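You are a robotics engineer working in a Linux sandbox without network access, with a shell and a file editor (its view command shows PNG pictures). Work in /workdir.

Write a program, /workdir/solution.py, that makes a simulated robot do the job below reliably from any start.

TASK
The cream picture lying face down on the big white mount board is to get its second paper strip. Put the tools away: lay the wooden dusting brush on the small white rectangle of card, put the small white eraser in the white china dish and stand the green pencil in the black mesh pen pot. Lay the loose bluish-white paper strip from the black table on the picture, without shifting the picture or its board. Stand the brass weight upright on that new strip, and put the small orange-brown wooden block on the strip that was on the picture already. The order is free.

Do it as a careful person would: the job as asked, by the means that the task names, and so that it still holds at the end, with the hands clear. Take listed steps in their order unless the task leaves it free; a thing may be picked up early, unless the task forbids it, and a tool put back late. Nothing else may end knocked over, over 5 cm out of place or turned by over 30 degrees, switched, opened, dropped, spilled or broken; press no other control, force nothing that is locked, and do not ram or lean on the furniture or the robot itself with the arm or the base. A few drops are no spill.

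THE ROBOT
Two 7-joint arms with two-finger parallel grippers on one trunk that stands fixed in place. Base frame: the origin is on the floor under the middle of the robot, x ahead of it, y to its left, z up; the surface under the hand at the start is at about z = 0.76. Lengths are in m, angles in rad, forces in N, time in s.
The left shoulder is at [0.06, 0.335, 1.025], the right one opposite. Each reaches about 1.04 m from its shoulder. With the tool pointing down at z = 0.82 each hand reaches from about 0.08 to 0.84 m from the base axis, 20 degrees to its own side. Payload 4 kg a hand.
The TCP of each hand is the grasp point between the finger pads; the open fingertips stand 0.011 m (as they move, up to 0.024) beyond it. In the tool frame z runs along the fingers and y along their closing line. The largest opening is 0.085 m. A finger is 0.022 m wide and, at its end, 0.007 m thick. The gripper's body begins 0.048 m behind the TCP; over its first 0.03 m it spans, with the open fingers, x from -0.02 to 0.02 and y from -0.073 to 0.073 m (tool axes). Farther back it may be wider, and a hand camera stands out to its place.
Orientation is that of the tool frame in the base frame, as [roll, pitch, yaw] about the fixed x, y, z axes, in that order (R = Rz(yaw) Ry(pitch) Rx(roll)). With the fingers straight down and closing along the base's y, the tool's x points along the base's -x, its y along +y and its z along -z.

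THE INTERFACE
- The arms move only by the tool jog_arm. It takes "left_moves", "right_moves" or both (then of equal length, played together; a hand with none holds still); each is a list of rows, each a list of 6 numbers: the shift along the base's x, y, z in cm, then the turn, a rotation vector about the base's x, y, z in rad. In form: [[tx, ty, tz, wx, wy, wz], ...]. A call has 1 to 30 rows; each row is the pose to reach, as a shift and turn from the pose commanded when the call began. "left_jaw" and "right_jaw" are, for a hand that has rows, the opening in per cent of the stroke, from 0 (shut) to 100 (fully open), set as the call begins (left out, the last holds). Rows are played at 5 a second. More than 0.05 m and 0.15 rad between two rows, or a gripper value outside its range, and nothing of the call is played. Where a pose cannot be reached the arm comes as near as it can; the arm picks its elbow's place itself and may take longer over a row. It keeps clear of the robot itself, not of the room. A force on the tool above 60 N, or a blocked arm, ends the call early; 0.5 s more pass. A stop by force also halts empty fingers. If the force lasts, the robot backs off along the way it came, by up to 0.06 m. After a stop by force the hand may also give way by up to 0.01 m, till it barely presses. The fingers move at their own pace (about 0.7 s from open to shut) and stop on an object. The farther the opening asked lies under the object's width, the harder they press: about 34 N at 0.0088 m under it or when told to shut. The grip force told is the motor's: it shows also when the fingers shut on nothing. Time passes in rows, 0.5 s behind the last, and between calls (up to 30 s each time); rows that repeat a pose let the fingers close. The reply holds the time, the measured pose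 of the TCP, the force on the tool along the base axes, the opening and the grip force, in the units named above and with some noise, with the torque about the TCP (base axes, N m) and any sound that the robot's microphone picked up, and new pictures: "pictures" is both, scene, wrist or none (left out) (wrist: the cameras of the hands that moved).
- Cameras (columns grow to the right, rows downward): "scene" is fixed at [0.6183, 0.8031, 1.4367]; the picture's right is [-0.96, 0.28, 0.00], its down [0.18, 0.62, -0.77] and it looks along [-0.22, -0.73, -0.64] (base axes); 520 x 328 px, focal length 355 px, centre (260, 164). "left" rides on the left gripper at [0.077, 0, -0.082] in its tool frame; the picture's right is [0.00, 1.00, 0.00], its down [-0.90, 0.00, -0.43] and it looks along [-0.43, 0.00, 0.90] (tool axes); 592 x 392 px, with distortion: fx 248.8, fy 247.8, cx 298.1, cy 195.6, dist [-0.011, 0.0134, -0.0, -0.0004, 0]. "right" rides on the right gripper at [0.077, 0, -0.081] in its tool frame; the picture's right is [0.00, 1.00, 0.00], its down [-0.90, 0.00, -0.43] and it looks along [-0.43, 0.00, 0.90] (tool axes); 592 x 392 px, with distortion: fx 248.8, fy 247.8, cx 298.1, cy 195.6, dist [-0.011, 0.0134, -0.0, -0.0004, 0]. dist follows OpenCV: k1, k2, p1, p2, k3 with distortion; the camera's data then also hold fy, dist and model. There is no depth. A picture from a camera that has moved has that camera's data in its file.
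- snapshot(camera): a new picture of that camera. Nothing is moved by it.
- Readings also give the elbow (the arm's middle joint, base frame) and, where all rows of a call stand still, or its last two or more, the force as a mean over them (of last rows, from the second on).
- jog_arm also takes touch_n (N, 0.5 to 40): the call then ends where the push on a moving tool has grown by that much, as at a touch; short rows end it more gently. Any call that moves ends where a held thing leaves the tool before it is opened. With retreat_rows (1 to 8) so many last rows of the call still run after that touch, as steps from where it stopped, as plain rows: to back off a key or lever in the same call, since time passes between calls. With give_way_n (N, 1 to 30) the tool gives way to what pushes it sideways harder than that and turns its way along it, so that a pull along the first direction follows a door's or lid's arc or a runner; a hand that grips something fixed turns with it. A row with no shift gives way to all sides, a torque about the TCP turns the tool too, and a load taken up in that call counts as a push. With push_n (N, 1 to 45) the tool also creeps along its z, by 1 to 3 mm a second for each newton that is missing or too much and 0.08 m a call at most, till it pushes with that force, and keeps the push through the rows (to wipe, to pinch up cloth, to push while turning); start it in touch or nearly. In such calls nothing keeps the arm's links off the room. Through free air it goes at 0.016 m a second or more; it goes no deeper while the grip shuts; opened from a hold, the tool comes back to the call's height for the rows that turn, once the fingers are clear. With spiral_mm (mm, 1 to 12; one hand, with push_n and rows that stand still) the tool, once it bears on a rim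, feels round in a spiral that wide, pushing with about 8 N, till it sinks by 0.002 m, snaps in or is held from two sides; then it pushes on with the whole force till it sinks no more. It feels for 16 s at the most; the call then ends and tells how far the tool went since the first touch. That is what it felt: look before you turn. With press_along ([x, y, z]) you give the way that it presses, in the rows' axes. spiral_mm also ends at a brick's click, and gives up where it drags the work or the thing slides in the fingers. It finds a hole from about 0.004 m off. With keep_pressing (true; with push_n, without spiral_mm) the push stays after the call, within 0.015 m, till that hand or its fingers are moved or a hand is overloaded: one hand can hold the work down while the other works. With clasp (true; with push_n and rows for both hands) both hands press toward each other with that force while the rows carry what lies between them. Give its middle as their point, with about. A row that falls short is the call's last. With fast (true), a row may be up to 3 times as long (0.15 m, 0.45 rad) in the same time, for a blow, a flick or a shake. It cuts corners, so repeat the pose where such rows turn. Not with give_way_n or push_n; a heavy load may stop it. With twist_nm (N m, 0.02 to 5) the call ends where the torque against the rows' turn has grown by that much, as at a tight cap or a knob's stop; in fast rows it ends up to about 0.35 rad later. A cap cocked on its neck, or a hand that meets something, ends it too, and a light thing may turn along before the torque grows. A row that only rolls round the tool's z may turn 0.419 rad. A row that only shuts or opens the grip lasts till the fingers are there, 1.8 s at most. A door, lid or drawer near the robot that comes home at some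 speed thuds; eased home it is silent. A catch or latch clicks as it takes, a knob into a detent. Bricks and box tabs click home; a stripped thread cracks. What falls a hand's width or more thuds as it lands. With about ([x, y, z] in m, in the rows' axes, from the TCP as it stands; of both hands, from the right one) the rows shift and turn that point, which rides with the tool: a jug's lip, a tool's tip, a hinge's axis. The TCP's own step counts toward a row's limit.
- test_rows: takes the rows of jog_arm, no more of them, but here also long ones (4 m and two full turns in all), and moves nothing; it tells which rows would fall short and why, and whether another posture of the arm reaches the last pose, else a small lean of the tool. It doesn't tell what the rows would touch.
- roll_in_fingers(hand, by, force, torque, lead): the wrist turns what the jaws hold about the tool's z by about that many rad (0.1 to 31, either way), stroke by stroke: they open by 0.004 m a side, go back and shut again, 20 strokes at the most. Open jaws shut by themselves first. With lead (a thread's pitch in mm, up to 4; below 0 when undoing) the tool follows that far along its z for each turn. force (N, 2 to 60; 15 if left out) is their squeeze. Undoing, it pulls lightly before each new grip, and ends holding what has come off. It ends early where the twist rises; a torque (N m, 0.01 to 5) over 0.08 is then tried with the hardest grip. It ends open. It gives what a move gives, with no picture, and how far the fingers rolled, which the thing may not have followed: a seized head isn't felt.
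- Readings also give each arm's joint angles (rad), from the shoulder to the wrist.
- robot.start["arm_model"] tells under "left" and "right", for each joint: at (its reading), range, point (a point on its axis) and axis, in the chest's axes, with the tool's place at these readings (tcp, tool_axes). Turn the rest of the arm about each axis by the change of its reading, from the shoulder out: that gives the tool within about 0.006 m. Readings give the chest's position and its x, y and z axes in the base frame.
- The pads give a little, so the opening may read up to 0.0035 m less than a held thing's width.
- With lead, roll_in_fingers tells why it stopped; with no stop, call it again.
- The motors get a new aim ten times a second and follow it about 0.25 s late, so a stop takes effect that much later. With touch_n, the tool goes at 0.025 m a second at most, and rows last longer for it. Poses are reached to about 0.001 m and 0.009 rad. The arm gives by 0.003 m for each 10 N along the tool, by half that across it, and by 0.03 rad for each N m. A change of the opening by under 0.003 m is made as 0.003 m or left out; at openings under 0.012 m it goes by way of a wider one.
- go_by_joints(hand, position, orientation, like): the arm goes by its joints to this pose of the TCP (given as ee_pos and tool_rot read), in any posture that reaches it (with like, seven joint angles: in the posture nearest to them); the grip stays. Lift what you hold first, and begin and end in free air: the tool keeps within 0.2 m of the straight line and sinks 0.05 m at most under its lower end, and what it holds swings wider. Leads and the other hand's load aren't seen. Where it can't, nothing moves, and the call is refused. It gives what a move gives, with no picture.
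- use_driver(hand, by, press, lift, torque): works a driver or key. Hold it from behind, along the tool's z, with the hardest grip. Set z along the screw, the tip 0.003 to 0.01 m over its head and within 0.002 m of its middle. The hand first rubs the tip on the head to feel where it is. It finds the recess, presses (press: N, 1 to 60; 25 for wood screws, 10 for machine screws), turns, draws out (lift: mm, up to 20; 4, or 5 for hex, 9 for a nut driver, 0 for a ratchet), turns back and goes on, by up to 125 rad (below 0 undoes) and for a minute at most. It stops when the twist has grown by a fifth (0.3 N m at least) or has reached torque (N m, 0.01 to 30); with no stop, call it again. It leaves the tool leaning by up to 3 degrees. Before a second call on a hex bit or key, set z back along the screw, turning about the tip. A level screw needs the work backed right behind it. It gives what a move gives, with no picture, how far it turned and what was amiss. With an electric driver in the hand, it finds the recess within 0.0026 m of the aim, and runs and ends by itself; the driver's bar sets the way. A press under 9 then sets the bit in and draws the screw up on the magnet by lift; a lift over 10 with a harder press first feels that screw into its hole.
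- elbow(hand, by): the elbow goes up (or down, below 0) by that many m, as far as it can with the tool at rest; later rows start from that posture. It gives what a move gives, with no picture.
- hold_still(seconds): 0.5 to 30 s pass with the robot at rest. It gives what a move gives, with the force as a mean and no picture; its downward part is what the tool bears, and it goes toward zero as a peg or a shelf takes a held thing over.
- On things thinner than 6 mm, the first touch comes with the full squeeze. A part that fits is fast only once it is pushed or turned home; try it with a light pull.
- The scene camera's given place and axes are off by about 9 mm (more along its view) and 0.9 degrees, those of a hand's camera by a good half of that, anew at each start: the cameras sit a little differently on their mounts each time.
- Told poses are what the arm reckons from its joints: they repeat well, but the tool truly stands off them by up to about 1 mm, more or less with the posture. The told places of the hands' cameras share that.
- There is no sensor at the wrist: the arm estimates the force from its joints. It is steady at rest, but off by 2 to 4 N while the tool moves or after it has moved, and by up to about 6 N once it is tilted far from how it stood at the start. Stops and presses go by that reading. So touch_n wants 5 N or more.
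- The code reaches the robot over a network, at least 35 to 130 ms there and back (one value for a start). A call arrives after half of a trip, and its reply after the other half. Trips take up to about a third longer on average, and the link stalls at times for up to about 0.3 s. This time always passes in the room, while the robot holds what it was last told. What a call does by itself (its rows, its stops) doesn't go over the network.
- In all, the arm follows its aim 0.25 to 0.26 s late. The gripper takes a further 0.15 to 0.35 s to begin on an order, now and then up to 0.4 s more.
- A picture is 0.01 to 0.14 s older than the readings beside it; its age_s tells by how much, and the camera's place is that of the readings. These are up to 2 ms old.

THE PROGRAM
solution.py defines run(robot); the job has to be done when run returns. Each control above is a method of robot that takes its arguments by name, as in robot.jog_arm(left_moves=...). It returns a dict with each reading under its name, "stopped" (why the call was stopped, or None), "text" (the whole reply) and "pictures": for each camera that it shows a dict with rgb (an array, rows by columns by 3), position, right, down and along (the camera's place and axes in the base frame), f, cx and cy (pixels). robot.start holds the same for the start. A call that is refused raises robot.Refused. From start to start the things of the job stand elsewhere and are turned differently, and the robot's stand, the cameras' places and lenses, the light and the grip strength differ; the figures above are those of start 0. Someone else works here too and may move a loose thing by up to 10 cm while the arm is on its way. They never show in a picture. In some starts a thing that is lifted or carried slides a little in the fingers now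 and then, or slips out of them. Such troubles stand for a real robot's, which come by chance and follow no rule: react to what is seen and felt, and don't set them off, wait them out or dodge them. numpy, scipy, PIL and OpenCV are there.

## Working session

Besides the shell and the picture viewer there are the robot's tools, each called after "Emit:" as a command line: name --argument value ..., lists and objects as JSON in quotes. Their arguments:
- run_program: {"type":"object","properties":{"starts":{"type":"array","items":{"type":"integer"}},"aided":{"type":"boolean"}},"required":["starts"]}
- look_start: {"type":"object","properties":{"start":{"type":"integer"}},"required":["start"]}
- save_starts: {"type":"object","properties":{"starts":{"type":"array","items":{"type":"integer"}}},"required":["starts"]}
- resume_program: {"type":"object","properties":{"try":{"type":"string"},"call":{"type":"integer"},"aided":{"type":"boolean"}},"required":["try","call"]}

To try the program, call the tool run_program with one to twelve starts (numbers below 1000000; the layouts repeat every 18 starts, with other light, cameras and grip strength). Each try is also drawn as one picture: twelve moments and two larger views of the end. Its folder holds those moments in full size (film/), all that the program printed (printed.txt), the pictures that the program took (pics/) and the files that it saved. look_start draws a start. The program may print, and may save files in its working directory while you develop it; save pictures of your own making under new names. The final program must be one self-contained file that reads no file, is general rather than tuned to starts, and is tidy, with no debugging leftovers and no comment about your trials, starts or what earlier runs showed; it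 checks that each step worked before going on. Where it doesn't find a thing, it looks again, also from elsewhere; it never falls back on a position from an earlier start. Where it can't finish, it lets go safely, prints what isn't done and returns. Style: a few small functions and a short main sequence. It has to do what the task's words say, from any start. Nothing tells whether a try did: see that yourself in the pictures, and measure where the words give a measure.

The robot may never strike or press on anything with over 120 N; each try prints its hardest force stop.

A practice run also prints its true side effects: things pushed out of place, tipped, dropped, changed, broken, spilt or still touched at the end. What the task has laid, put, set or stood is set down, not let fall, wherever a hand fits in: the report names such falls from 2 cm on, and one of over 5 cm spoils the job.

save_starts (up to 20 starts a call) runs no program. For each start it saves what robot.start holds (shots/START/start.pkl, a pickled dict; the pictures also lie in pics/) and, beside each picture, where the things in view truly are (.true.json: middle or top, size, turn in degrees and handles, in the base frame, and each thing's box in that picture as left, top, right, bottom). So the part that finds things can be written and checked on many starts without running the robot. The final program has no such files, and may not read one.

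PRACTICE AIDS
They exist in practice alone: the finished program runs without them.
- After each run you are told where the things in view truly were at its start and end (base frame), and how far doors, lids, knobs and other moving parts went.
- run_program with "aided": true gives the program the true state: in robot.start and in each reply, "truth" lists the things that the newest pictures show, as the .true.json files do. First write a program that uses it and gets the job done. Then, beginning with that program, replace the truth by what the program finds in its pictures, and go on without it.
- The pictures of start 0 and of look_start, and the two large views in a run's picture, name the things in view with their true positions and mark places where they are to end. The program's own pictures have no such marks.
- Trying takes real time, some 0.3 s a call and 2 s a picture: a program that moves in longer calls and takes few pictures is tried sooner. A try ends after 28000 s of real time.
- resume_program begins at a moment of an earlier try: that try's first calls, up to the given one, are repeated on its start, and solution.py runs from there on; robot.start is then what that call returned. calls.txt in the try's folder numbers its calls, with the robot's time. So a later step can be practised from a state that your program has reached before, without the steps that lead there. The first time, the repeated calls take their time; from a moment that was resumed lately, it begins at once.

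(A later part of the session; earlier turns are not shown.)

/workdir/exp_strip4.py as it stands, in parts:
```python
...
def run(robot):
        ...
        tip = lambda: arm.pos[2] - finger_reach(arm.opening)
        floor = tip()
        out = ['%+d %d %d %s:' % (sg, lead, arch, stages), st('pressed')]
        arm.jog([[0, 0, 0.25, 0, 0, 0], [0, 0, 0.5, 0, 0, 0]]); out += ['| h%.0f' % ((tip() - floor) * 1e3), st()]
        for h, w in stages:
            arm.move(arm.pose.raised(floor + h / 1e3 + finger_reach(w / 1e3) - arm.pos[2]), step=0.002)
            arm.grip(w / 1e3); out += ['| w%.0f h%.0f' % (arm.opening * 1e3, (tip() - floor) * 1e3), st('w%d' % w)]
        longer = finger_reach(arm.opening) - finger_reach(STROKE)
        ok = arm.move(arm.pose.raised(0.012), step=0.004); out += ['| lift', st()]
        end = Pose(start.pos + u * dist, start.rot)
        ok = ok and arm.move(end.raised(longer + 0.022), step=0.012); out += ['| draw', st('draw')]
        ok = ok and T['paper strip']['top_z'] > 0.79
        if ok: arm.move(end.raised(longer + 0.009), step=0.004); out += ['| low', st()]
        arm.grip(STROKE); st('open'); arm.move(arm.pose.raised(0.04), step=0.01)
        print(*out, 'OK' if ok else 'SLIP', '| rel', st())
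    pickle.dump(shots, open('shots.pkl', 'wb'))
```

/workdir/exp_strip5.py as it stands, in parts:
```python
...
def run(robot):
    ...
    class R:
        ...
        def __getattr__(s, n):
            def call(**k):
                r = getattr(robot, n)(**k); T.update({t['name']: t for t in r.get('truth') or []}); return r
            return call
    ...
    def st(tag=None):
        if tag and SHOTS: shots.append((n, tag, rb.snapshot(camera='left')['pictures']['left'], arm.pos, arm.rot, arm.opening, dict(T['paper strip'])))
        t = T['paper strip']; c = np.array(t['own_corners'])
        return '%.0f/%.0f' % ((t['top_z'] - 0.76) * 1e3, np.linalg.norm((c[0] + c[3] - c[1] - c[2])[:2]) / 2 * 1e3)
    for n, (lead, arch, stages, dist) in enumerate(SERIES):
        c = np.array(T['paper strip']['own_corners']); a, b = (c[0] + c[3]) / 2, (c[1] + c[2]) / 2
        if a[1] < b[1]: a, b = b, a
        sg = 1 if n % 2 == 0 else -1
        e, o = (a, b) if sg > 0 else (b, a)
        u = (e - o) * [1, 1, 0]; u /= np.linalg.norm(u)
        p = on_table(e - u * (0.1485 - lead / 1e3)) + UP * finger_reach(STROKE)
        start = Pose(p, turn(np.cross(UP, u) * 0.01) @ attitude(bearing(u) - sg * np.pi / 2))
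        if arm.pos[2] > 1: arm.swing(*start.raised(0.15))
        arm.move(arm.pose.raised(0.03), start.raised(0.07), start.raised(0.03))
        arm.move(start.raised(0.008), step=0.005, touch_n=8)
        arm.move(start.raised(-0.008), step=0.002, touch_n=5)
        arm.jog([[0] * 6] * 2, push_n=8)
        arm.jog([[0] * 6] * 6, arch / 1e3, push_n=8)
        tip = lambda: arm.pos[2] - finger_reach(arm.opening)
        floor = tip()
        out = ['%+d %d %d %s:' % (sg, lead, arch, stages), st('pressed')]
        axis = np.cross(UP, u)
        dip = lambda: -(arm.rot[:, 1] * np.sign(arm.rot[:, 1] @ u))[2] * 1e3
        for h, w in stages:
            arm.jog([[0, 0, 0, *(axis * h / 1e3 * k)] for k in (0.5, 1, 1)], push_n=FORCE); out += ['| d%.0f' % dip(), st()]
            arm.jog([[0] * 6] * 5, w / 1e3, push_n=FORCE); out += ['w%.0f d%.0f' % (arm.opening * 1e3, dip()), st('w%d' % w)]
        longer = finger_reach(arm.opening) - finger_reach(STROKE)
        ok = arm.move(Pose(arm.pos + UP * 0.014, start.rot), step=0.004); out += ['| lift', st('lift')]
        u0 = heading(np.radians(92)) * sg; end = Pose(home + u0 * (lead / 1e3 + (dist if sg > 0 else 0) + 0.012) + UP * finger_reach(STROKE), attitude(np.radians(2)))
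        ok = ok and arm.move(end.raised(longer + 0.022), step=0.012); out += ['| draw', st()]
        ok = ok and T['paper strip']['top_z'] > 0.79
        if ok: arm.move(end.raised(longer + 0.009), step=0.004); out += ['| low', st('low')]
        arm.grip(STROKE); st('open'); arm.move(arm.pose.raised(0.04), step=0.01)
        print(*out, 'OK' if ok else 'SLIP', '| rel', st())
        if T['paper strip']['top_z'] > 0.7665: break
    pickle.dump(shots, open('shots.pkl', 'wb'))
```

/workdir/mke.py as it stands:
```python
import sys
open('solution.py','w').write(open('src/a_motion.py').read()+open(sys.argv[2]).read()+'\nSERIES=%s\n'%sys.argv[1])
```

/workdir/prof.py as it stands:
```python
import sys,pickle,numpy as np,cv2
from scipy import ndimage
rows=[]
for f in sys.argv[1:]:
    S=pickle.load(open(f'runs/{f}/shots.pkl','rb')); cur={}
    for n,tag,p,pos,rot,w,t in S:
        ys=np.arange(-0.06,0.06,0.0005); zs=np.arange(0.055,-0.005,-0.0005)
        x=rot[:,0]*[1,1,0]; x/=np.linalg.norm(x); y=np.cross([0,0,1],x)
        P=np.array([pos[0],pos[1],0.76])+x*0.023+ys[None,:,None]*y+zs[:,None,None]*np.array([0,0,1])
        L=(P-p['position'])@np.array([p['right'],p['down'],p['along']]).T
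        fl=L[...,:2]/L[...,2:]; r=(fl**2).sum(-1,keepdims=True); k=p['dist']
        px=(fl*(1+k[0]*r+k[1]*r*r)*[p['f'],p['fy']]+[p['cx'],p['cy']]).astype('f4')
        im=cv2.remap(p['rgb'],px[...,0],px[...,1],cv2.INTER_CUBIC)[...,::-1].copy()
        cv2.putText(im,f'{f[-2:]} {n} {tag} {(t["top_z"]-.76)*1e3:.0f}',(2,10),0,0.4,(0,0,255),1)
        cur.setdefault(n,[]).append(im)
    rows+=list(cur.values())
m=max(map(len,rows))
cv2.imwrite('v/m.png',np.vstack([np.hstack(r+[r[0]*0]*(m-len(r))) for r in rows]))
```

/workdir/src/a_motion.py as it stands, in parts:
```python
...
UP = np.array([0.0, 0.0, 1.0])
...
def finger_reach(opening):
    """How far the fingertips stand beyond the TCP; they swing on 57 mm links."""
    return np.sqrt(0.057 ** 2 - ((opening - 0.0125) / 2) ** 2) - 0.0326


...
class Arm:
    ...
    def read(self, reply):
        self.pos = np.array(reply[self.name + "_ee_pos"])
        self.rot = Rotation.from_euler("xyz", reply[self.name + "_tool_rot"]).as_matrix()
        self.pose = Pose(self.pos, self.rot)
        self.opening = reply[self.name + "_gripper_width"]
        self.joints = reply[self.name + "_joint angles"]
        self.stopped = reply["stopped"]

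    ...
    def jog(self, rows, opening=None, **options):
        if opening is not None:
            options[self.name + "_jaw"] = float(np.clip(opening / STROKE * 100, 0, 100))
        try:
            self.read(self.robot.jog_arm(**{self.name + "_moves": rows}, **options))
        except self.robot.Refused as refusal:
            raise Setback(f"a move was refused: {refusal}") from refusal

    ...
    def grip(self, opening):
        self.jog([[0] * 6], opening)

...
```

Emit:
run_program --starts '[4,16,52,55]' --aided true

```text
start 4: the program ran to its end; ended at 44 s after 23 calls; force stops 0; side effects: none; picture: runs/032_start4/film.png
truly, at the start (base frame, m): flat dusting brush middle [0.308, 0.27, 0.765], turned 0.0 degrees; mount board offcut middle [0.775, 0.299, 0.761], turned 149.0 degrees; eraser middle [0.328, 0.205, 0.767], turned 57.0 degrees; white china dish middle [0.4, -0.419, 0.781], turned 97.0 degrees; green pencil middle [0.572, 0.24, 0.764], turned 108.0 degrees; pen pot middle [0.711, 0.067, 0.809], turned -81.0 degrees; paper strip middle [0.33, -0.18, 0.76], its own corners [[0.302, -0.032, 0.76], [0.312, -0.329, 0.76], [0.358, -0.328, 0.761], [0.348, -0.031, 0.761]], 100% lying open; watercolour picture middle [0.375, 0.221, 0.761], its own corners [[0.287, 0.359, 0.762], [0.298, 0.076, 0.762], [0.462, 0.082, 0.762], [0.451, 0.365, 0.762]], 100% lying open; brass paper weight middle [0.432, -0.129, 0.782], turned 2.0 degrees; pine offcut middle [0.594, -0.012, 0.767], turned -87.0 degrees; picture's paper strip middle [0.432, 0.231, 0.762], its own corners [[0.403, 0.378, 0.763], [0.415, 0.081, 0.763], [0.461, 0.083, 0.762], [0.449, 0.38, 0.762]], 100% lying open; white mount board middle [0.376, 0.218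, 0.761], turned -88.0 degrees; left turn button middle [0.653, -0.081, 0.792], turned to 0.0 degrees (shut 0.0, open 90.0); near turn button middle [0.541, -0.283, 0.792], turned to 0.0 degrees (shut 0.0, open 90.0); filler sheet middle [0.665, -0.271, 0.785], its own corners [[0.57, -0.116, 0.785], [0.57, -0.426, 0.785], [0.76, -0.426, 0.785], [0.76, -0.116, 0.785]], 100% lying open; white window mat middle [0.665, -0.271, 0.784], turned -90.0 degrees
truly, at the end (base frame, m): flat dusting brush middle [0.308, 0.27, 0.765], turned 0.0 degrees; mount board offcut middle [0.775, 0.299, 0.761], turned 149.0 degrees; eraser middle [0.328, 0.205, 0.767], turned 57.0 degrees; white china dish middle [0.4, -0.419, 0.781], turned 97.0 degrees; green pencil middle [0.572, 0.24, 0.764], turned 108.0 degrees; pen pot middle [0.711, 0.067, 0.809], turned -81.0 degrees; paper strip middle [0.328, -0.116, 0.761], its own corners [[0.299, 0.03, 0.76], [0.311, -0.266, 0.76], [0.357, -0.264, 0.761], [0.345, 0.032, 0.76]], 100% lying open; watercolour picture middle [0.375, 0.221, 0.761], its own corners [[0.287, 0.359, 0.762], [0.298, 0.076, 0.762], [0.462, 0.082, 0.762], [0.451, 0.365, 0.762]], 100% lying open; brass paper weight middle [0.432, -0.129, 0.782], turned 2.0 degrees; pine offcut middle [0.594, -0.012, 0.767], turned -87.0 degrees; picture's paper strip middle [0.432, 0.231, 0.762], its own corners [[0.403, 0.378, 0.763], [0.415, 0.081, 0.763], [0.461, 0.083, 0.762], [0.449, 0.38, 0.762]], 100% lying open; white mount board middle [0.376, 0.218, 0.761], turned -88.0 degrees; bone folder middle [0.325, -0.7, 0.763], turned 78.0 degrees; brown backing board middle [0.6, -0.705, 0.761], turned 1.0 degrees; near turn button middle [0.541, -0.283, 0.792], turned to 0.0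 degrees (shut 0.0, open 90.0); right turn button middle [0.677, -0.461, 0.792], turned to 0.0 degrees (shut 0.0, open 90.0)
truly, parts that move: left turn button turns from 0 (shut) to 90 (open) degrees: 0 at the start, 0 to 0 on the way, 0 at the end; near turn button turns from 0 (shut) to 90 (open) degrees: 0 at the start, 0 to 0 on the way, 0 at the end; right turn button turns from 0 (shut) to 90 (open) degrees: 0 at the start, 0 to 0 on the way, 0 at the end
+1 109 64 ((25, 57), (35, 50)): 25/278 | d25 26/278 w55 d25 29/272 | d56 30/272 w50 d63 32/265 | lift 42/262 | draw 54/259 | low 40/263 OK | rel 8/296

start 16: the program ran to its end; ended at 273 s after 203 calls; force stops 0; side effects: none; picture: runs/032_start16/film.png
truly, at the start (base frame, m): flat dusting brush middle [0.408, 0.27, 0.765], turned 0.0 degrees; mount board offcut middle [0.892, 0.322, 0.761], turned 52.0 degrees; eraser middle [0.432, 0.107, 0.767], turned -3.0 degrees; white china dish middle [0.478, -0.421, 0.781], turned 134.0 degrees; green pencil middle [0.806, 0.2, 0.764], turned -166.0 degrees; pen pot middle [0.841, 0.081, 0.809], turned 53.0 degrees; paper strip middle [0.43, -0.18, 0.76], its own corners [[0.402, -0.032, 0.76], [0.412, -0.329, 0.76], [0.458, -0.328, 0.761], [0.448, -0.031, 0.761]], 100% lying open; watercolour picture middle [0.475, 0.22, 0.761], its own corners [[0.387, 0.359, 0.762], [0.398, 0.076, 0.763], [0.562, 0.082, 0.762], [0.551, 0.365, 0.762]], 100% lying open; brass paper weight middle [0.737, 0.113, 0.782], turned -69.0 degrees; pine offcut middle [0.674, 0.311, 0.767], turned -130.0 degrees; picture's paper strip middle [0.532, 0.23, 0.762], its own corners [[0.503, 0.378, 0.763], [0.515, 0.081, 0.763], [0.562, 0.083,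 0.762], [0.549, 0.38, 0.762]], 100% lying open; white mount board middle [0.476, 0.218, 0.761], turned -88.0 degrees; third length of tape middle [0.514, 0.542, 0.775], its own corners [[0.5, 0.551, 0.761], [0.53, 0.54, 0.761], [0.531, 0.541, 0.79], [0.5, 0.55, 0.79]], 18% lying open; second length of tape middle [0.542, 0.554, 0.775], its own corners [[0.531, 0.54, 0.761], [0.545, 0.573, 0.761], [0.546, 0.569, 0.79], [0.532, 0.541, 0.79]], 19% lying open; opened tape roll middle [0.521, 0.564, 0.775], turned -90.0 degrees; fourth length of tape middle [0.499, 0.568, 0.775], its own corners [[0.506, 0.584, 0.761], [0.499, 0.552, 0.761], [0.5, 0.551, 0.79], [0.507, 0.584, 0.79]], 19% lying open
truly, at the end (base frame, m): flat dusting brush middle [0.408, 0.27, 0.765], turned 0.0 degrees; mount board offcut middle [0.892, 0.322, 0.761], turned 52.0 degrees; eraser middle [0.432, 0.107, 0.767], turned -3.0 degrees; white china dish middle [0.478, -0.421, 0.781], turned 134.0 degrees; green pencil middle [0.806, 0.2, 0.764], turned -166.0 degrees; pen pot middle [0.841, 0.081, 0.809], turned 53.0 degrees; paper strip middle [0.427, -0.194, 0.761], its own corners [[0.395, -0.048, 0.76], [0.412, -0.344, 0.76], [0.458, -0.341, 0.76], [0.442, -0.045, 0.76]], 100% lying open; watercolour picture middle [0.475, 0.22, 0.761], its own corners [[0.387, 0.359, 0.762], [0.398, 0.076, 0.763], [0.562, 0.082, 0.762], [0.551, 0.365, 0.762]], 100% lying open; brass paper weight middle [0.737, 0.113, 0.782], turned -69.0 degrees; pine offcut middle [0.674, 0.311, 0.767], turned -130.0 degrees; picture's paper strip middle [0.532, 0.23, 0.762], its own corners [[0.503, 0.378, 0.763], [0.515, 0.081, 0.763], [0.562, 0.083, 0.762], [0.549, 0.38, 0.762]], 100% lying open; near turn button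 middle [0.64, -0.283, 0.792], turned to 0.0 degrees (shut 0.0, open 90.0); bone folder middle [0.425, -0.7, 0.763], turned 78.0 degrees; filler sheet middle [0.765, -0.271, 0.785], its own corners [[0.67, -0.116, 0.785], [0.67, -0.426, 0.785], [0.86, -0.426, 0.785], [0.86, -0.116, 0.785]], 100% lying open; white window mat middle [0.765, -0.271, 0.784], turned -90.0 degrees; pine picture frame middle [0.765, -0.271, 0.775], turned -90.0 degrees
truly, parts that move: near turn button turns from 0 (shut) to 90 (open) degrees: 0 at the start, 0 to 0 on the way, 0 at the end; left turn button turns from 0 (shut) to 90 (open) degrees: 0 at the start, 0 to 0 on the way, 0 at the end
+1 109 64 ((25, 57), (35, 50)): 23/281 | d31 23/281 w58 d37 27/272 | d70 28/274 w47 d65 31/262 | lift 44/258 | draw 52/256 | low 39/260 OK | rel 3/297
-1 109 64 ((25, 57), (35, 50)): 22/281 | d23 23/280 w55 d18 28/272 | d47 28/272 w49 d49 29/265 | lift 38/262 | draw 50/258 | low 38/262 OK | rel 2/297
+1 109 64 ((25, 57), (35, 50)): 23/281 | d32 24/280 w55 d27 27/272 | d58 28/272 w51 d60 29/268 | lift 41/263 | draw 50/261 | low 36/265 OK | rel 3/297
-1 109 64 ((25, 57), (35, 50)): 22/281 | d21 22/281 w56 d20 26/273 | d53 27/272 w48 d49 29/264 | lift 38/260 | draw 51/256 | low 39/260 OK | rel 2/297
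+1 109 64 ((25, 57), (35, 50)): 25/277 | d37 25/277 w58 d36 27/273 | d65 28/273 w51 d65 30/266 | lift 43/262 | draw 50/261 | low 37/264 OK | rel 5/296
-1 109 64 ((25, 57), (35, 50)): 23/278 | d27 23/279 w56 d23 27/272 | d53 27/272 w48 d50 30/263 | lift 39/260 | draw 50/256 | low 39/260 OK | rel 5/296
+1 109 64 ((25, 57), (35, 50)): 23/280 | d35 24/280 w56 d37 28/272 | d65 28/272 w50 d68 30/266 | lift 40/262 | draw 51/259 | low 37/263 OK | rel 6/297
-1 109 64 ((25, 57), (35, 50)): 23/279 | d21 22/281 w56 d19 26/273 | d48 27/272 w48 d53 30/263 | lift 38/260 | draw 51/256 | low 40/259 OK | rel 5/296
+1 109 64 ((25, 57), (35, 50)): 24/279 | d35 24/280 w58 d37 27/274 | d68 27/274 w50 d77 30/265 | lift 41/263 | draw 50/262 | low 36/266 OK | rel 6/297
-1 109 64 ((25, 57), (35, 50)): 22/282 | d26 23/280 w56 d22 28/272 | d55 28/271 w49 d55 30/264 | lift 39/261 | draw 50/257 | low 38/261 OK | rel 5/296

start 52: the program ran to its end; ended at 90 s after 63 calls; force stops 0; side effects: none; picture: runs/032_start52/film.png
truly, at the start (base frame, m): flat dusting brush middle [0.408, 0.27, 0.765], turned 0.0 degrees; mount board offcut middle [0.892, 0.322, 0.761], turned 52.0 degrees; eraser middle [0.432, 0.107, 0.767], turned -3.0 degrees; white china dish middle [0.478, -0.421, 0.781], turned 134.0 degrees; green pencil middle [0.806, 0.2, 0.764], turned -166.0 degrees; pen pot middle [0.841, 0.081, 0.809], turned 53.0 degrees; paper strip middle [0.43, -0.18, 0.76], its own corners [[0.402, -0.032, 0.76], [0.412, -0.329, 0.76], [0.458, -0.328, 0.761], [0.448, -0.031, 0.761]], 100% lying open; watercolour picture middle [0.475, 0.221, 0.761], its own corners [[0.387, 0.359, 0.762], [0.398, 0.076, 0.763], [0.562, 0.082, 0.762], [0.551, 0.365, 0.762]], 100%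 lying open; brass paper weight middle [0.737, 0.113, 0.782], turned -69.0 degrees; pine offcut middle [0.674, 0.311, 0.767], turned -129.0 degrees; picture's paper strip middle [0.532, 0.231, 0.762], its own corners [[0.503, 0.378, 0.763], [0.515, 0.081, 0.763], [0.561, 0.083, 0.762], [0.549, 0.38, 0.762]], 100% lying open; white mount board middle [0.476, 0.218, 0.761], turned -88.0 degrees
truly, at the end (base frame, m): flat dusting brush middle [0.408, 0.27, 0.765], turned 0.0 degrees; mount board offcut middle [0.892, 0.322, 0.761], turned 52.0 degrees; eraser middle [0.432, 0.107, 0.767], turned -3.0 degrees; white china dish middle [0.478, -0.421, 0.781], turned 134.0 degrees; green pencil middle [0.806, 0.2, 0.764], turned -166.0 degrees; pen pot middle [0.841, 0.081, 0.809], turned 53.0 degrees; paper strip middle [0.425, -0.117, 0.761], its own corners [[0.399, 0.03, 0.76], [0.405, -0.265, 0.76], [0.451, -0.265, 0.761], [0.446, 0.031, 0.76]], 100% lying open; watercolour picture middle [0.475, 0.221, 0.761], its own corners [[0.387, 0.359, 0.762], [0.398, 0.076, 0.763], [0.562, 0.082, 0.762], [0.551, 0.365, 0.762]], 100% lying open; brass paper weight middle [0.737, 0.113, 0.782], turned -69.0 degrees; pine offcut middle [0.674, 0.311, 0.767], turned -129.0 degrees; picture's paper strip middle [0.532, 0.231, 0.762], its own corners [[0.503, 0.378, 0.763], [0.515, 0.081, 0.763], [0.561, 0.083, 0.762], [0.549, 0.38, 0.762]], 100% lying open; white mount board middle [0.476, 0.218, 0.761], turned -88.0 degrees; bone folder middle [0.425, -0.7, 0.763], turned 78.0 degrees; brown backing board middle [0.7, -0.705, 0.761], turned 1.0 degrees; filler sheet middle [0.765, -0.271, 0.785], its own corners [[0.67, -0.116, 0.785], [0.67, -0.426, 0.785], [0.86, -0.426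, 0.785], [0.86, -0.116, 0.785]], 100% lying open; white window mat middle [0.765, -0.271, 0.784], turned -90.0 degrees
truly, parts that move: near turn button turns from 0 (shut) to 90 (open) degrees: 0 at the start, 0 to 0 on the way, 0 at the end; left turn button turns from 0 (shut) to 90 (open) degrees: 0 at the start, 0 to 0 on the way, 0 at the end
+1 109 64 ((25, 57), (35, 50)): 23/281 | d30 23/281 w55 d28 28/272 | d60 28/272 w47 d62 31/262 | lift 43/258 | draw 53/255 | low 40/259 OK | rel 2/297
-1 109 64 ((25, 57), (35, 50)): 23/281 | d18 24/280 w55 d16 28/272 | d51 29/272 w48 d51 30/263 | lift 39/261 | draw 52/256 | low 40/261 OK | rel 2/297
+1 109 64 ((25, 57), (35, 50)): 22/282 | d34 22/282 w56 d28 26/273 | d62 27/273 w50 d70 29/268 | lift 40/267 | draw 50/263 | low 38/267 OK | rel 7/296

start 55: the program ran to its end; ended at 89 s after 63 calls; force stops 0; side effects: none; picture: runs/032_start55/film.png
truly, at the start (base frame, m): flat dusting brush middle [0.358, 0.32, 0.765], turned 0.0 degrees; mount board offcut middle [0.716, 0.282, 0.761], turned -5.0 degrees; eraser middle [0.397, 0.191, 0.767], turned -162.0 degrees; white china dish middle [0.495, -0.179, 0.781], turned -16.0 degrees; green pencil middle [0.573, 0.353, 0.764], turned -80.0 degrees; pen pot middle [0.775, 0.096, 0.809], turned 51.0 degrees; paper strip middle [0.38, -0.13, 0.76], its own corners [[0.352, 0.018, 0.76], [0.362, -0.279, 0.76], [0.408, -0.278, 0.761], [0.398, 0.019, 0.761]], 100% lying open; watercolour picture middle [0.425, 0.27, 0.761], its own corners [[0.337, 0.409, 0.762], [0.348, 0.126, 0.762], [0.512, 0.132, 0.762], [0.501, 0.415, 0.762]], 100% lying open; brass paper weight middle [0.473, -0.016, 0.782], turned 175.0 degrees; pine offcut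 middle [0.639, 0.03, 0.767], turned -127.0 degrees; picture's paper strip middle [0.482, 0.28, 0.762], its own corners [[0.453, 0.428, 0.763], [0.465, 0.131, 0.763], [0.512, 0.133, 0.762], [0.499, 0.43, 0.762]], 100% lying open; white mount board middle [0.426, 0.268, 0.761], turned -88.0 degrees; third length of tape middle [0.464, 0.592, 0.775], its own corners [[0.45, 0.601, 0.761], [0.48, 0.59, 0.761], [0.481, 0.591, 0.79], [0.45, 0.6, 0.79]], 18% lying open; aluminium ruler middle [0.622, 0.533, 0.764], turned -88.0 degrees; second length of tape middle [0.492, 0.604, 0.775], its own corners [[0.481, 0.59, 0.761], [0.495, 0.623, 0.761], [0.496, 0.619, 0.79], [0.482, 0.591, 0.79]], 19% lying open
truly, at the end (base frame, m): flat dusting brush middle [0.358, 0.32, 0.765], turned 0.0 degrees; mount board offcut middle [0.716, 0.282, 0.761], turned -5.0 degrees; eraser middle [0.397, 0.191, 0.767], turned -162.0 degrees; white china dish middle [0.495, -0.179, 0.781], turned -16.0 degrees; green pencil middle [0.573, 0.353, 0.764], turned -80.0 degrees; pen pot middle [0.775, 0.096, 0.809], turned 51.0 degrees; paper strip middle [0.378, -0.064, 0.761], its own corners [[0.349, 0.083, 0.762], [0.36, -0.213, 0.76], [0.406, -0.211, 0.761], [0.395, 0.085, 0.762]], 100% lying open; watercolour picture middle [0.425, 0.27, 0.761], its own corners [[0.337, 0.409, 0.762], [0.348, 0.126, 0.762], [0.512, 0.132, 0.762], [0.501, 0.415, 0.762]], 100% lying open; brass paper weight middle [0.473, -0.016, 0.782], turned 175.0 degrees; pine offcut middle [0.639, 0.03, 0.767], turned -127.0 degrees; picture's paper strip middle [0.482, 0.28, 0.762], its own corners [[0.453, 0.428, 0.763], [0.465, 0.131, 0.763], [0.512, 0.133, 0.762], [0.499, 0.43, 0.762]], 100% lying open; white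 mount board middle [0.426, 0.268, 0.761], turned -88.0 degrees; bone folder middle [0.375, -0.65, 0.763], turned 78.0 degrees; left turn button middle [0.703, -0.031, 0.792], turned to 0.0 degrees (shut 0.0, open 90.0); near turn button middle [0.591, -0.233, 0.792], turned to 0.0 degrees (shut 0.0, open 90.0); brown backing board middle [0.65, -0.655, 0.761], turned 1.0 degrees
truly, parts that move: right turn button turns from 0 (shut) to 90 (open) degrees: 0 at the start, 0 to 0 on the way, 0 at the end; near turn button turns from 0 (shut) to 90 (open) degrees: 0 at the start, 0 to 0 on the way, 0 at the end; left turn button turns from 0 (shut) to 90 (open) degrees: 0 at the start, 0 to 0 on the way, 0 at the end
+1 109 64 ((25, 57), (35, 50)): 24/277 | d27 24/279 w58 d32 27/273 | d65 28/273 w50 d68 31/265 | lift 42/263 | draw 50/261 | low 37/265 OK | rel 5/296
-1 109 64 ((25, 57), (35, 50)): 24/277 | d18 23/279 w55 d21 27/271 | d51 27/271 w49 d49 28/265 | lift 38/262 | draw 50/258 | low 37/262 OK | rel 5/296
+1 109 64 ((25, 57), (35, 50)): 24/280 | d28 24/279 w57 d25 27/274 | d56 29/270 w50 d67 31/264 | lift 43/263 | draw 52/260 | low 38/264 OK | rel 7/296
```

```bash
cd /workdir && sed -i 's/ys=np.arange(-0.06,0.06,0.0005); zs=np.arange(0.055,-0.005,-0.0005)/ys=np.arange(-0.05,0.05,0.0004); zs=np.arange(0.06,-0.008,-0.0004)/' prof.py && python3 prof.py 032_start4 032_start52 032_start55
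```

```text
(no output)
```

View /workdir/v/m.png

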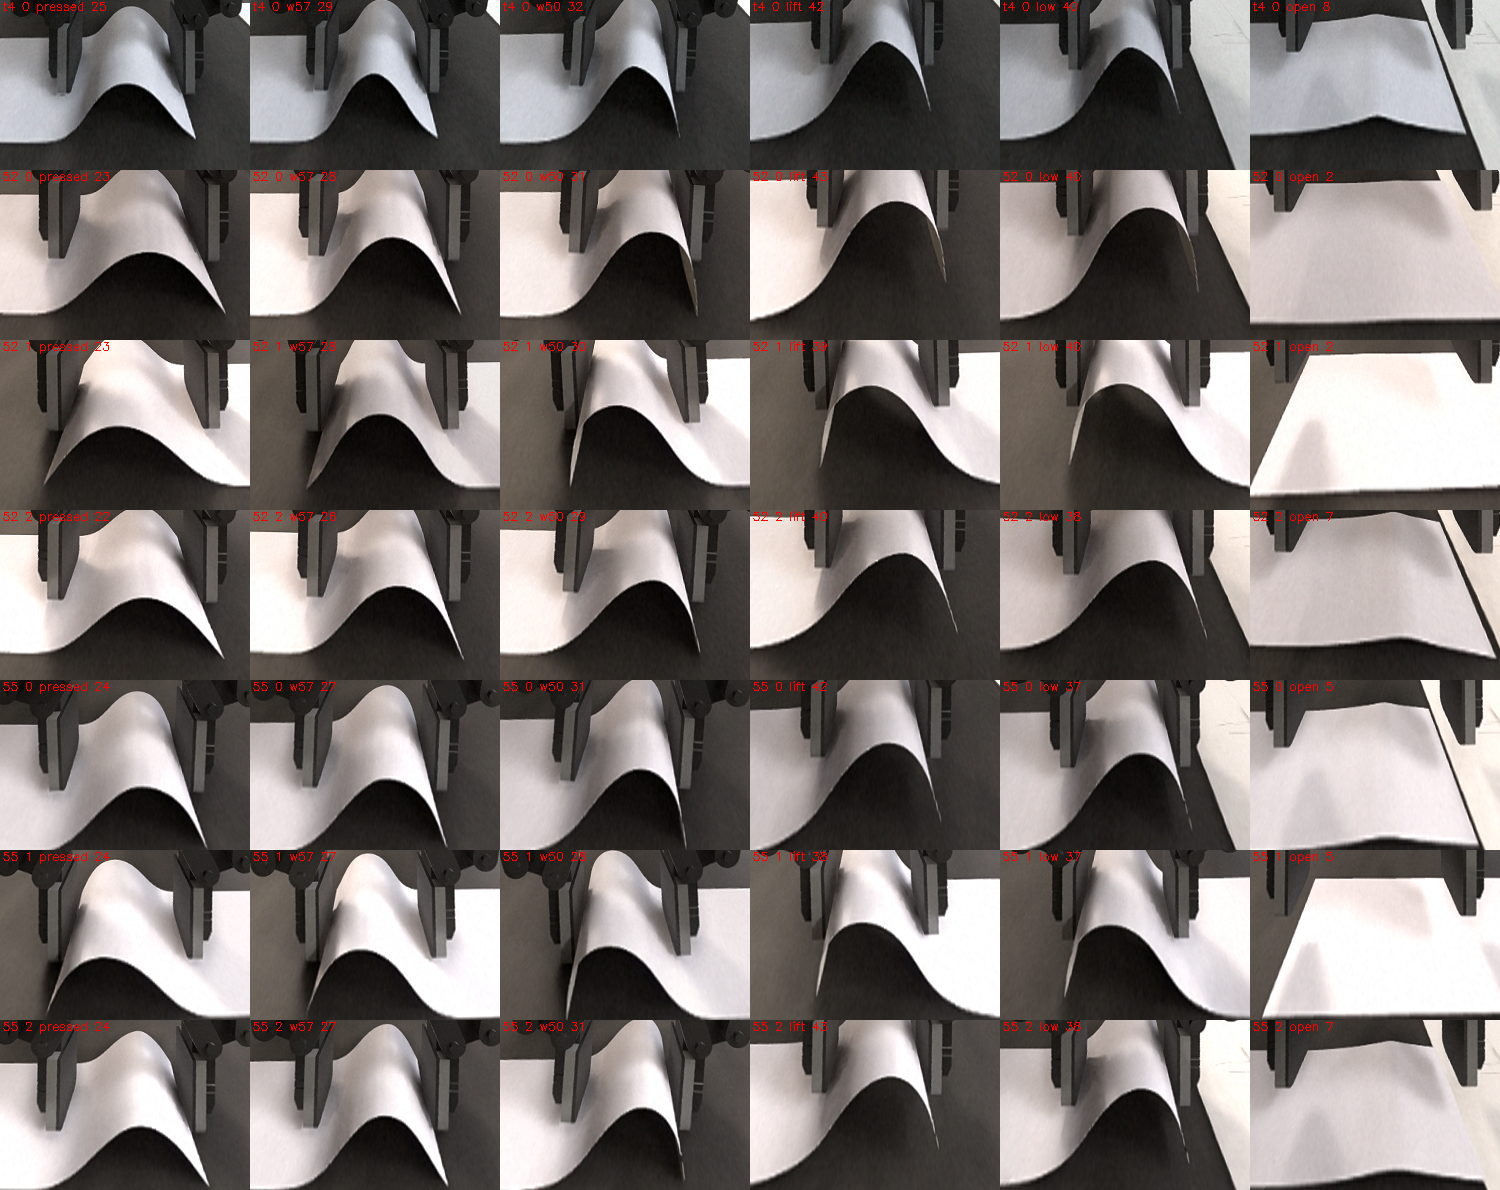

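```bash
cd /workdir && python3 - <<'E'
s=open('exp_strip5.py').read()
a=s.index("        arm.jog([[0] * 6] * 2, push_n=8)"); b=s.index("        longer =")
s=s[:a]+"""        axis = np.cross(UP, u)
        dip = lambda: -(arm.rot[:, 1] * np.sign(arm.rot[:, 1] @ u))[2] * 1e3
        arm.jog([[0] * 6] * 2, push_n=8)
        out = ['%+d %d d%.0f F%.0f' % (sg, lead, dip(), FZ[0])]
        for w, tilt, up in stages:
            before = arm.opening; t0 = FZ[1]
            arm.grip(w / 1e3); out += ['| w%.0f F%.0f' % (arm.opening * 1e3, FZ[0])]
            rise = finger_reach(w / 1e3) - finger_reach(before) + tilt * w / 2e6 + up / 1e3
            if up > 10: out += [st('w%d' % w)]; break
            arm.jog([[0, 0, rise * 100, *(axis * tilt / 1e3)]]); out += ['F%.0f' % FZ[0], st('w%d' % w if w < 66 else None)]
"""+s[b:]
s=s.replace("np.cross(UP, u) * 0.01)","np.cross(UP, u) * arch / 1e3)").replace("FORCE=6","FZ=[0,0]")
s=s.replace("T.update({t['name']: t for t in r.get('truth') or []});","T.update({t['name']: t for t in r.get('truth') or []}); FZ[:] = r.get('left_ft_force', [0] * 3)[2], r.get('time');")
s=s.replace("'| lift', st('lift')","'| lift', st()").replace("'| low', st('low')","'| low', st()")
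open('exp_strip6.py','w').write(s)
E
python3 mke.py "[(109,18,((78,0,0),(71,0,0),(64,25,0),(57,0,6),(51,0,99)),0.05)]*10" exp_strip6.py
```

```text
(no output)
```

Emit:
run_program --starts '[4,52,55]' --aided true

```text
start 4: the program ran to its end; ended at 46 s after 25 calls; force stops 0; side effects: none; picture: runs/033_start4/film.png
truly, at the start (base frame, m): flat dusting brush middle [0.308, 0.27, 0.765], turned 0.0 degrees; mount board offcut middle [0.775, 0.299, 0.761], turned 149.0 degrees; eraser middle [0.328, 0.205, 0.767], turned 57.0 degrees; white china dish middle [0.4, -0.419, 0.781], turned 97.0 degrees; green pencil middle [0.572, 0.24, 0.764], turned 108.0 degrees; pen pot middle [0.711, 0.067, 0.809], turned -81.0 degrees; paper strip middle [0.33, -0.18, 0.76], its own corners [[0.302, -0.032, 0.76], [0.312, -0.329, 0.76], [0.358, -0.328, 0.761], [0.348, -0.031, 0.761]], 100% lying open; watercolour picture middle [0.375, 0.221, 0.761], its own corners [[0.287, 0.359, 0.762], [0.298, 0.076, 0.762], [0.462, 0.082, 0.762], [0.451, 0.365, 0.762]], 100% lying open; brass paper weight middle [0.432, -0.129, 0.782], turned 2.0 degrees; pine offcut middle [0.594, -0.012, 0.767], turned -87.0 degrees; picture's paper strip middle [0.432, 0.231, 0.762], its own corners [[0.403, 0.378, 0.763], [0.415, 0.081, 0.763], [0.461, 0.083, 0.762], [0.449, 0.38, 0.762]], 100% lying open; white mount board middle [0.376, 0.218, 0.761], turned -88.0 degrees; left turn button middle [0.653, -0.081, 0.792], turned to 0.0 degrees (shut 0.0, open 90.0); near turn button middle [0.541, -0.283, 0.792], turned to 0.0 degrees (shut 0.0, open 90.0); filler sheet middle [0.665, -0.271, 0.785], its own corners [[0.57, -0.116, 0.785], [0.57, -0.426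, 0.785], [0.76, -0.426, 0.785], [0.76, -0.116, 0.785]], 100% lying open; white window mat middle [0.665, -0.271, 0.784], turned -90.0 degrees
truly, at the end (base frame, m): flat dusting brush middle [0.308, 0.27, 0.765], turned 0.0 degrees; mount board offcut middle [0.775, 0.299, 0.761], turned 149.0 degrees; eraser middle [0.328, 0.205, 0.767], turned 57.0 degrees; white china dish middle [0.4, -0.419, 0.781], turned 97.0 degrees; green pencil middle [0.572, 0.24, 0.764], turned 108.0 degrees; pen pot middle [0.711, 0.067, 0.809], turned -81.0 degrees; paper strip middle [0.327, -0.107, 0.762], its own corners [[0.3, 0.039, 0.762], [0.309, -0.256, 0.76], [0.355, -0.254, 0.761], [0.347, 0.04, 0.762]], 100% lying open; watercolour picture middle [0.375, 0.221, 0.761], its own corners [[0.287, 0.359, 0.762], [0.298, 0.076, 0.762], [0.462, 0.082, 0.762], [0.451, 0.365, 0.762]], 100% lying open; brass paper weight middle [0.432, -0.129, 0.782], turned 2.0 degrees; pine offcut middle [0.594, -0.012, 0.767], turned -87.0 degrees; picture's paper strip middle [0.432, 0.231, 0.762], its own corners [[0.403, 0.378, 0.763], [0.415, 0.081, 0.763], [0.461, 0.083, 0.762], [0.449, 0.38, 0.762]], 100% lying open; white mount board middle [0.376, 0.218, 0.761], turned -88.0 degrees; bone folder middle [0.325, -0.7, 0.763], turned 78.0 degrees; near turn button middle [0.541, -0.283, 0.792], turned to 0.0 degrees (shut 0.0, open 90.0); brown backing board middle [0.6, -0.705, 0.761], turned 1.0 degrees; right turn button middle [0.677, -0.461, 0.792], turned to 0.0 degrees (shut 0.0, open 90.0)
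truly, parts that move: left turn button turns from 0 (shut) to 90 (open) degrees: 0 at the start, 0 to 0 on the way, 0 at the end; near turn button turns from 0 (shut) to 90 (open) degrees: 0 at the start, 0 to 0 on the way, 0 at the end; right turn button turns from 0 (shut) to 90 (open) degrees: 0 at the start, 0 to 0 on the way, 0 at the end
+1 109 d11 F10 | w80 F12 F8 13/292 | w71 F13 F8 19/286 | w62 F13 F10 25/278 | w56 F13 F0 29/271 | w51 F1 31/267 | lift 43/265 | draw 51/262 | low 36/268 OK | rel 12/295

start 52: the program ran to its end; ended at 66 s after 46 calls; force stops 0; side effects: none; picture: runs/033_start52/film.png
truly, at the start (base frame, m): flat dusting brush middle [0.408, 0.27, 0.765], turned 0.0 degrees; mount board offcut middle [0.892, 0.322, 0.761], turned 52.0 degrees; eraser middle [0.432, 0.107, 0.767], turned -3.0 degrees; white china dish middle [0.478, -0.421, 0.781], turned 134.0 degrees; green pencil middle [0.806, 0.2, 0.764], turned -166.0 degrees; pen pot middle [0.841, 0.081, 0.809], turned 53.0 degrees; paper strip middle [0.43, -0.18, 0.76], its own corners [[0.402, -0.032, 0.76], [0.412, -0.329, 0.76], [0.458, -0.328, 0.761], [0.448, -0.031, 0.761]], 100% lying open; watercolour picture middle [0.475, 0.221, 0.761], its own corners [[0.387, 0.359, 0.762], [0.398, 0.076, 0.763], [0.562, 0.082, 0.762], [0.551, 0.365, 0.762]], 100% lying open; brass paper weight middle [0.737, 0.113, 0.782], turned -69.0 degrees; pine offcut middle [0.674, 0.311, 0.767], turned -129.0 degrees; picture's paper strip middle [0.532, 0.231, 0.762], its own corners [[0.503, 0.378, 0.763], [0.515, 0.081, 0.763], [0.561, 0.083, 0.762], [0.549, 0.38, 0.762]], 100% lying open; white mount board middle [0.476, 0.218, 0.761], turned -88.0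 degrees
truly, at the end (base frame, m): flat dusting brush middle [0.408, 0.27, 0.765], turned 0.0 degrees; mount board offcut middle [0.892, 0.322, 0.761], turned 52.0 degrees; eraser middle [0.432, 0.107, 0.767], turned -3.0 degrees; white china dish middle [0.478, -0.421, 0.781], turned 134.0 degrees; green pencil middle [0.806, 0.2, 0.764], turned -166.0 degrees; pen pot middle [0.841, 0.081, 0.809], turned 53.0 degrees; paper strip middle [0.435, -0.187, 0.762], its own corners [[0.412, -0.039, 0.76], [0.411, -0.334, 0.76], [0.458, -0.334, 0.76], [0.459, -0.039, 0.761]], 100% lying open; watercolour picture middle [0.475, 0.221, 0.761], its own corners [[0.387, 0.359, 0.762], [0.398, 0.076, 0.763], [0.562, 0.082, 0.762], [0.551, 0.365, 0.762]], 100% lying open; brass paper weight middle [0.737, 0.113, 0.782], turned -69.0 degrees; pine offcut middle [0.674, 0.311, 0.767], turned -129.0 degrees; picture's paper strip middle [0.532, 0.231, 0.762], its own corners [[0.503, 0.378, 0.763], [0.515, 0.081, 0.763], [0.561, 0.083, 0.762], [0.549, 0.38, 0.762]], 100% lying open; bone folder middle [0.425, -0.7, 0.763], turned 78.0 degrees; filler sheet middle [0.765, -0.271, 0.785], its own corners [[0.67, -0.116, 0.785], [0.67, -0.426, 0.785], [0.86, -0.426, 0.785], [0.86, -0.116, 0.785]], 100% lying open; white window mat middle [0.765, -0.271, 0.784], turned -90.0 degrees; pine picture frame middle [0.765, -0.271, 0.775], turned -90.0 degrees; brown backing board middle [0.7, -0.705, 0.761], turned 1.0 degrees
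truly, parts that move: near turn button turns from 0 (shut) to 90 (open) degrees: 0 at the start, 0 to 0 on the way, 0 at the end; left turn button turns from 0 (shut) to 90 (open) degrees: 0 at the start, 0 to 0 on the way, 0 at the end
+1 109 d14 F7 | w81 F10 F7 2/297 | w72 F12 F4 2/297 | w66 F7 F-0 2/297 | w58 F2 F-1 2/297 | w51 F-1 2/297 | lift 2/297 | draw 2/297 SLIP | rel 2/297
-1 109 d9 F5 | w77 F7 F4 16/289 | w70 F6 F5 21/284 | w65 F8 F6 26/278 | w56 F8 F0 29/272 | w50 F2 31/267 | lift 47/258 | draw 54/257 | low 42/261 OK | rel 10/295

start 55: the program ran to its end; ended at 290 s after 222 calls; force stops 0; side effects: none; picture: runs/033_start55/film.png
truly, at the start (base frame, m): flat dusting brush middle [0.358, 0.32, 0.765], turned 0.0 degrees; mount board offcut middle [0.716, 0.282, 0.761], turned -5.0 degrees; eraser middle [0.397, 0.191, 0.767], turned -162.0 degrees; white china dish middle [0.495, -0.179, 0.781], turned -16.0 degrees; green pencil middle [0.573, 0.353, 0.764], turned -80.0 degrees; pen pot middle [0.775, 0.096, 0.809], turned 51.0 degrees; paper strip middle [0.38, -0.13, 0.76], its own corners [[0.352, 0.018, 0.76], [0.362, -0.279, 0.76], [0.408, -0.278, 0.761], [0.398, 0.019, 0.761]], 100% lying open; watercolour picture middle [0.425, 0.27, 0.761], its own corners [[0.337, 0.409, 0.762], [0.348, 0.126, 0.762], [0.512, 0.132, 0.762], [0.501, 0.415, 0.762]], 100% lying open; brass paper weight middle [0.473, -0.016, 0.782], turned 175.0 degrees; pine offcut middle [0.639, 0.03, 0.767], turned -127.0 degrees; picture's paper strip middle [0.482, 0.28, 0.762], its own corners [[0.453, 0.428, 0.763], [0.465, 0.131, 0.763], [0.512, 0.133, 0.762], [0.499, 0.43, 0.762]], 100% lying open; white mount board middle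 [0.426, 0.268, 0.761], turned -88.0 degrees; third length of tape middle [0.464, 0.592, 0.775], its own corners [[0.45, 0.601, 0.761], [0.48, 0.59, 0.761], [0.481, 0.591, 0.79], [0.45, 0.6, 0.79]], 18% lying open; aluminium ruler middle [0.622, 0.533, 0.764], turned -88.0 degrees; second length of tape middle [0.492, 0.604, 0.775], its own corners [[0.481, 0.59, 0.761], [0.495, 0.623, 0.761], [0.496, 0.619, 0.79], [0.482, 0.591, 0.79]], 19% lying open
truly, at the end (base frame, m): flat dusting brush middle [0.358, 0.32, 0.765], turned 0.0 degrees; mount board offcut middle [0.716, 0.282, 0.761], turned -5.0 degrees; eraser middle [0.397, 0.191, 0.767], turned -162.0 degrees; white china dish middle [0.495, -0.179, 0.781], turned -16.0 degrees; green pencil middle [0.573, 0.353, 0.764], turned -80.0 degrees; pen pot middle [0.775, 0.096, 0.809], turned 51.0 degrees; paper strip middle [0.377, -0.147, 0.761], its own corners [[0.346, 0.0, 0.76], [0.36, -0.296, 0.76], [0.407, -0.294, 0.761], [0.393, 0.003, 0.761]], 100% lying open; watercolour picture middle [0.425, 0.27, 0.761], its own corners [[0.337, 0.409, 0.762], [0.348, 0.126, 0.762], [0.512, 0.132, 0.762], [0.501, 0.415, 0.762]], 100% lying open; brass paper weight middle [0.473, -0.016, 0.782], turned 175.0 degrees; pine offcut middle [0.639, 0.03, 0.767], turned -127.0 degrees; picture's paper strip middle [0.482, 0.28, 0.762], its own corners [[0.453, 0.428, 0.763], [0.465, 0.131, 0.763], [0.512, 0.133, 0.762], [0.499, 0.43, 0.762]], 100% lying open; near turn button middle [0.591, -0.233, 0.792], turned to 0.0 degrees (shut 0.0, open 90.0); bone folder middle [0.375, -0.65, 0.763], turned 78.0 degrees; filler sheet middle [0.715, -0.221, 0.785], its own corners [[0.62, -0.066, 0.785], [0.62, -0.376, 0.785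], [0.81, -0.376, 0.785], [0.81, -0.066, 0.785]], 100% lying open; white window mat middle [0.715, -0.221, 0.784], turned -90.0 degrees; pine picture frame middle [0.715, -0.221, 0.775], turned -90.0 degrees
truly, parts that move: right turn button turns from 0 (shut) to 90 (open) degrees: 0 at the start, 0 to 0 on the way, 0 at the end; near turn button turns from 0 (shut) to 90 (open) degrees: 0 at the start, 0 to 0 on the way, 0 at the end; left turn button turns from 0 (shut) to 90 (open) degrees: 0 at the start, 0 to 0 on the way, 0 at the end
+1 109 d15 F6 | w81 F13 F6 10/295 | w73 F11 F6 17/289 | w64 F10 F6 24/280 | w56 F11 F-0 31/269 | w50 F-0 31/265 | lift 45/261 | draw 51/259 | low 37/264 OK | rel 2/297
-1 109 d13 F6 | w80 F8 F6 10/295 | w71 F10 F6 19/287 | w62 F10 F7 24/278 | w57 F6 F0 27/271 | w50 F1 29/266 | lift 43/261 | draw 51/259 | low 38/264 OK | rel 2/296
+1 109 d18 F8 | w80 F12 F7 11/294 | w72 F10 F6 19/286 | w66 F8 F5 23/281 | w56 F10 F1 30/270 | w49 F1 31/265 | lift 46/261 | draw 51/259 | low 37/264 OK | rel 2/297
-1 109 d13 F6 | w80 F9 F6 8/295 | w72 F10 F7 18/287 | w64 F9 F4 24/280 | w57 F6 F0 29/273 | w48 F-0 30/264 | lift 45/260 | draw 51/259 | low 39/263 OK | rel 2/297
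+1 109 d9 F6 | w80 F12 F7 10/294 | w72 F12 F7 18/288 | w63 F10 F7 24/279 | w59 F10 F1 27/275 | w48 F1 29/267 | lift 43/263 | draw 51/261 | low 36/265 OK | rel 2/297
-1 109 d11 F7 | w80 F9 F5 11/294 | w71 F10 F6 19/286 | w64 F9 F7 25/278 | w54 F7 F0 30/269 | w50 F0 31/266 | lift 45/262 | draw 52/260 | low 39/264 OK | rel 2/297
+1 109 d14 F6 | w80 F11 F7 10/294 | w72 F6 F4 17/288 | w62 F6 F3 23/280 | w58 F5 F1 2/297 | w52 F1 2/297 | lift 2/297 | draw 2/297 SLIP | rel 2/297
-1 109 d13 F7 | w79 F10 F5 11/294 | w70 F10 F7 20/285 | w63 F9 F7 25/278 | w56 F7 F1 28/271 | w49 F1 29/265 | lift 45/261 | draw 51/259 | low 38/263 OK | rel 2/297
+1 109 d18 F7 | w80 F12 F8 11/294 | w70 F12 F9 20/285 | w64 F9 F6 24/279 | w58 F9 F0 30/272 | w48 F0 31/263 | lift 46/260 | draw 50/258 | low 38/262 OK | rel 2/297
-1 109 d13 F6 | w80 F8 F5 9/296 | w72 F7 F5 19/287 | w63 F8 F4 25/279 | w56 F5 F1 30/271 | w49 F0 31/265 | lift 45/261 | draw 52/259 | low 38/263 OK | rel 2/297
```

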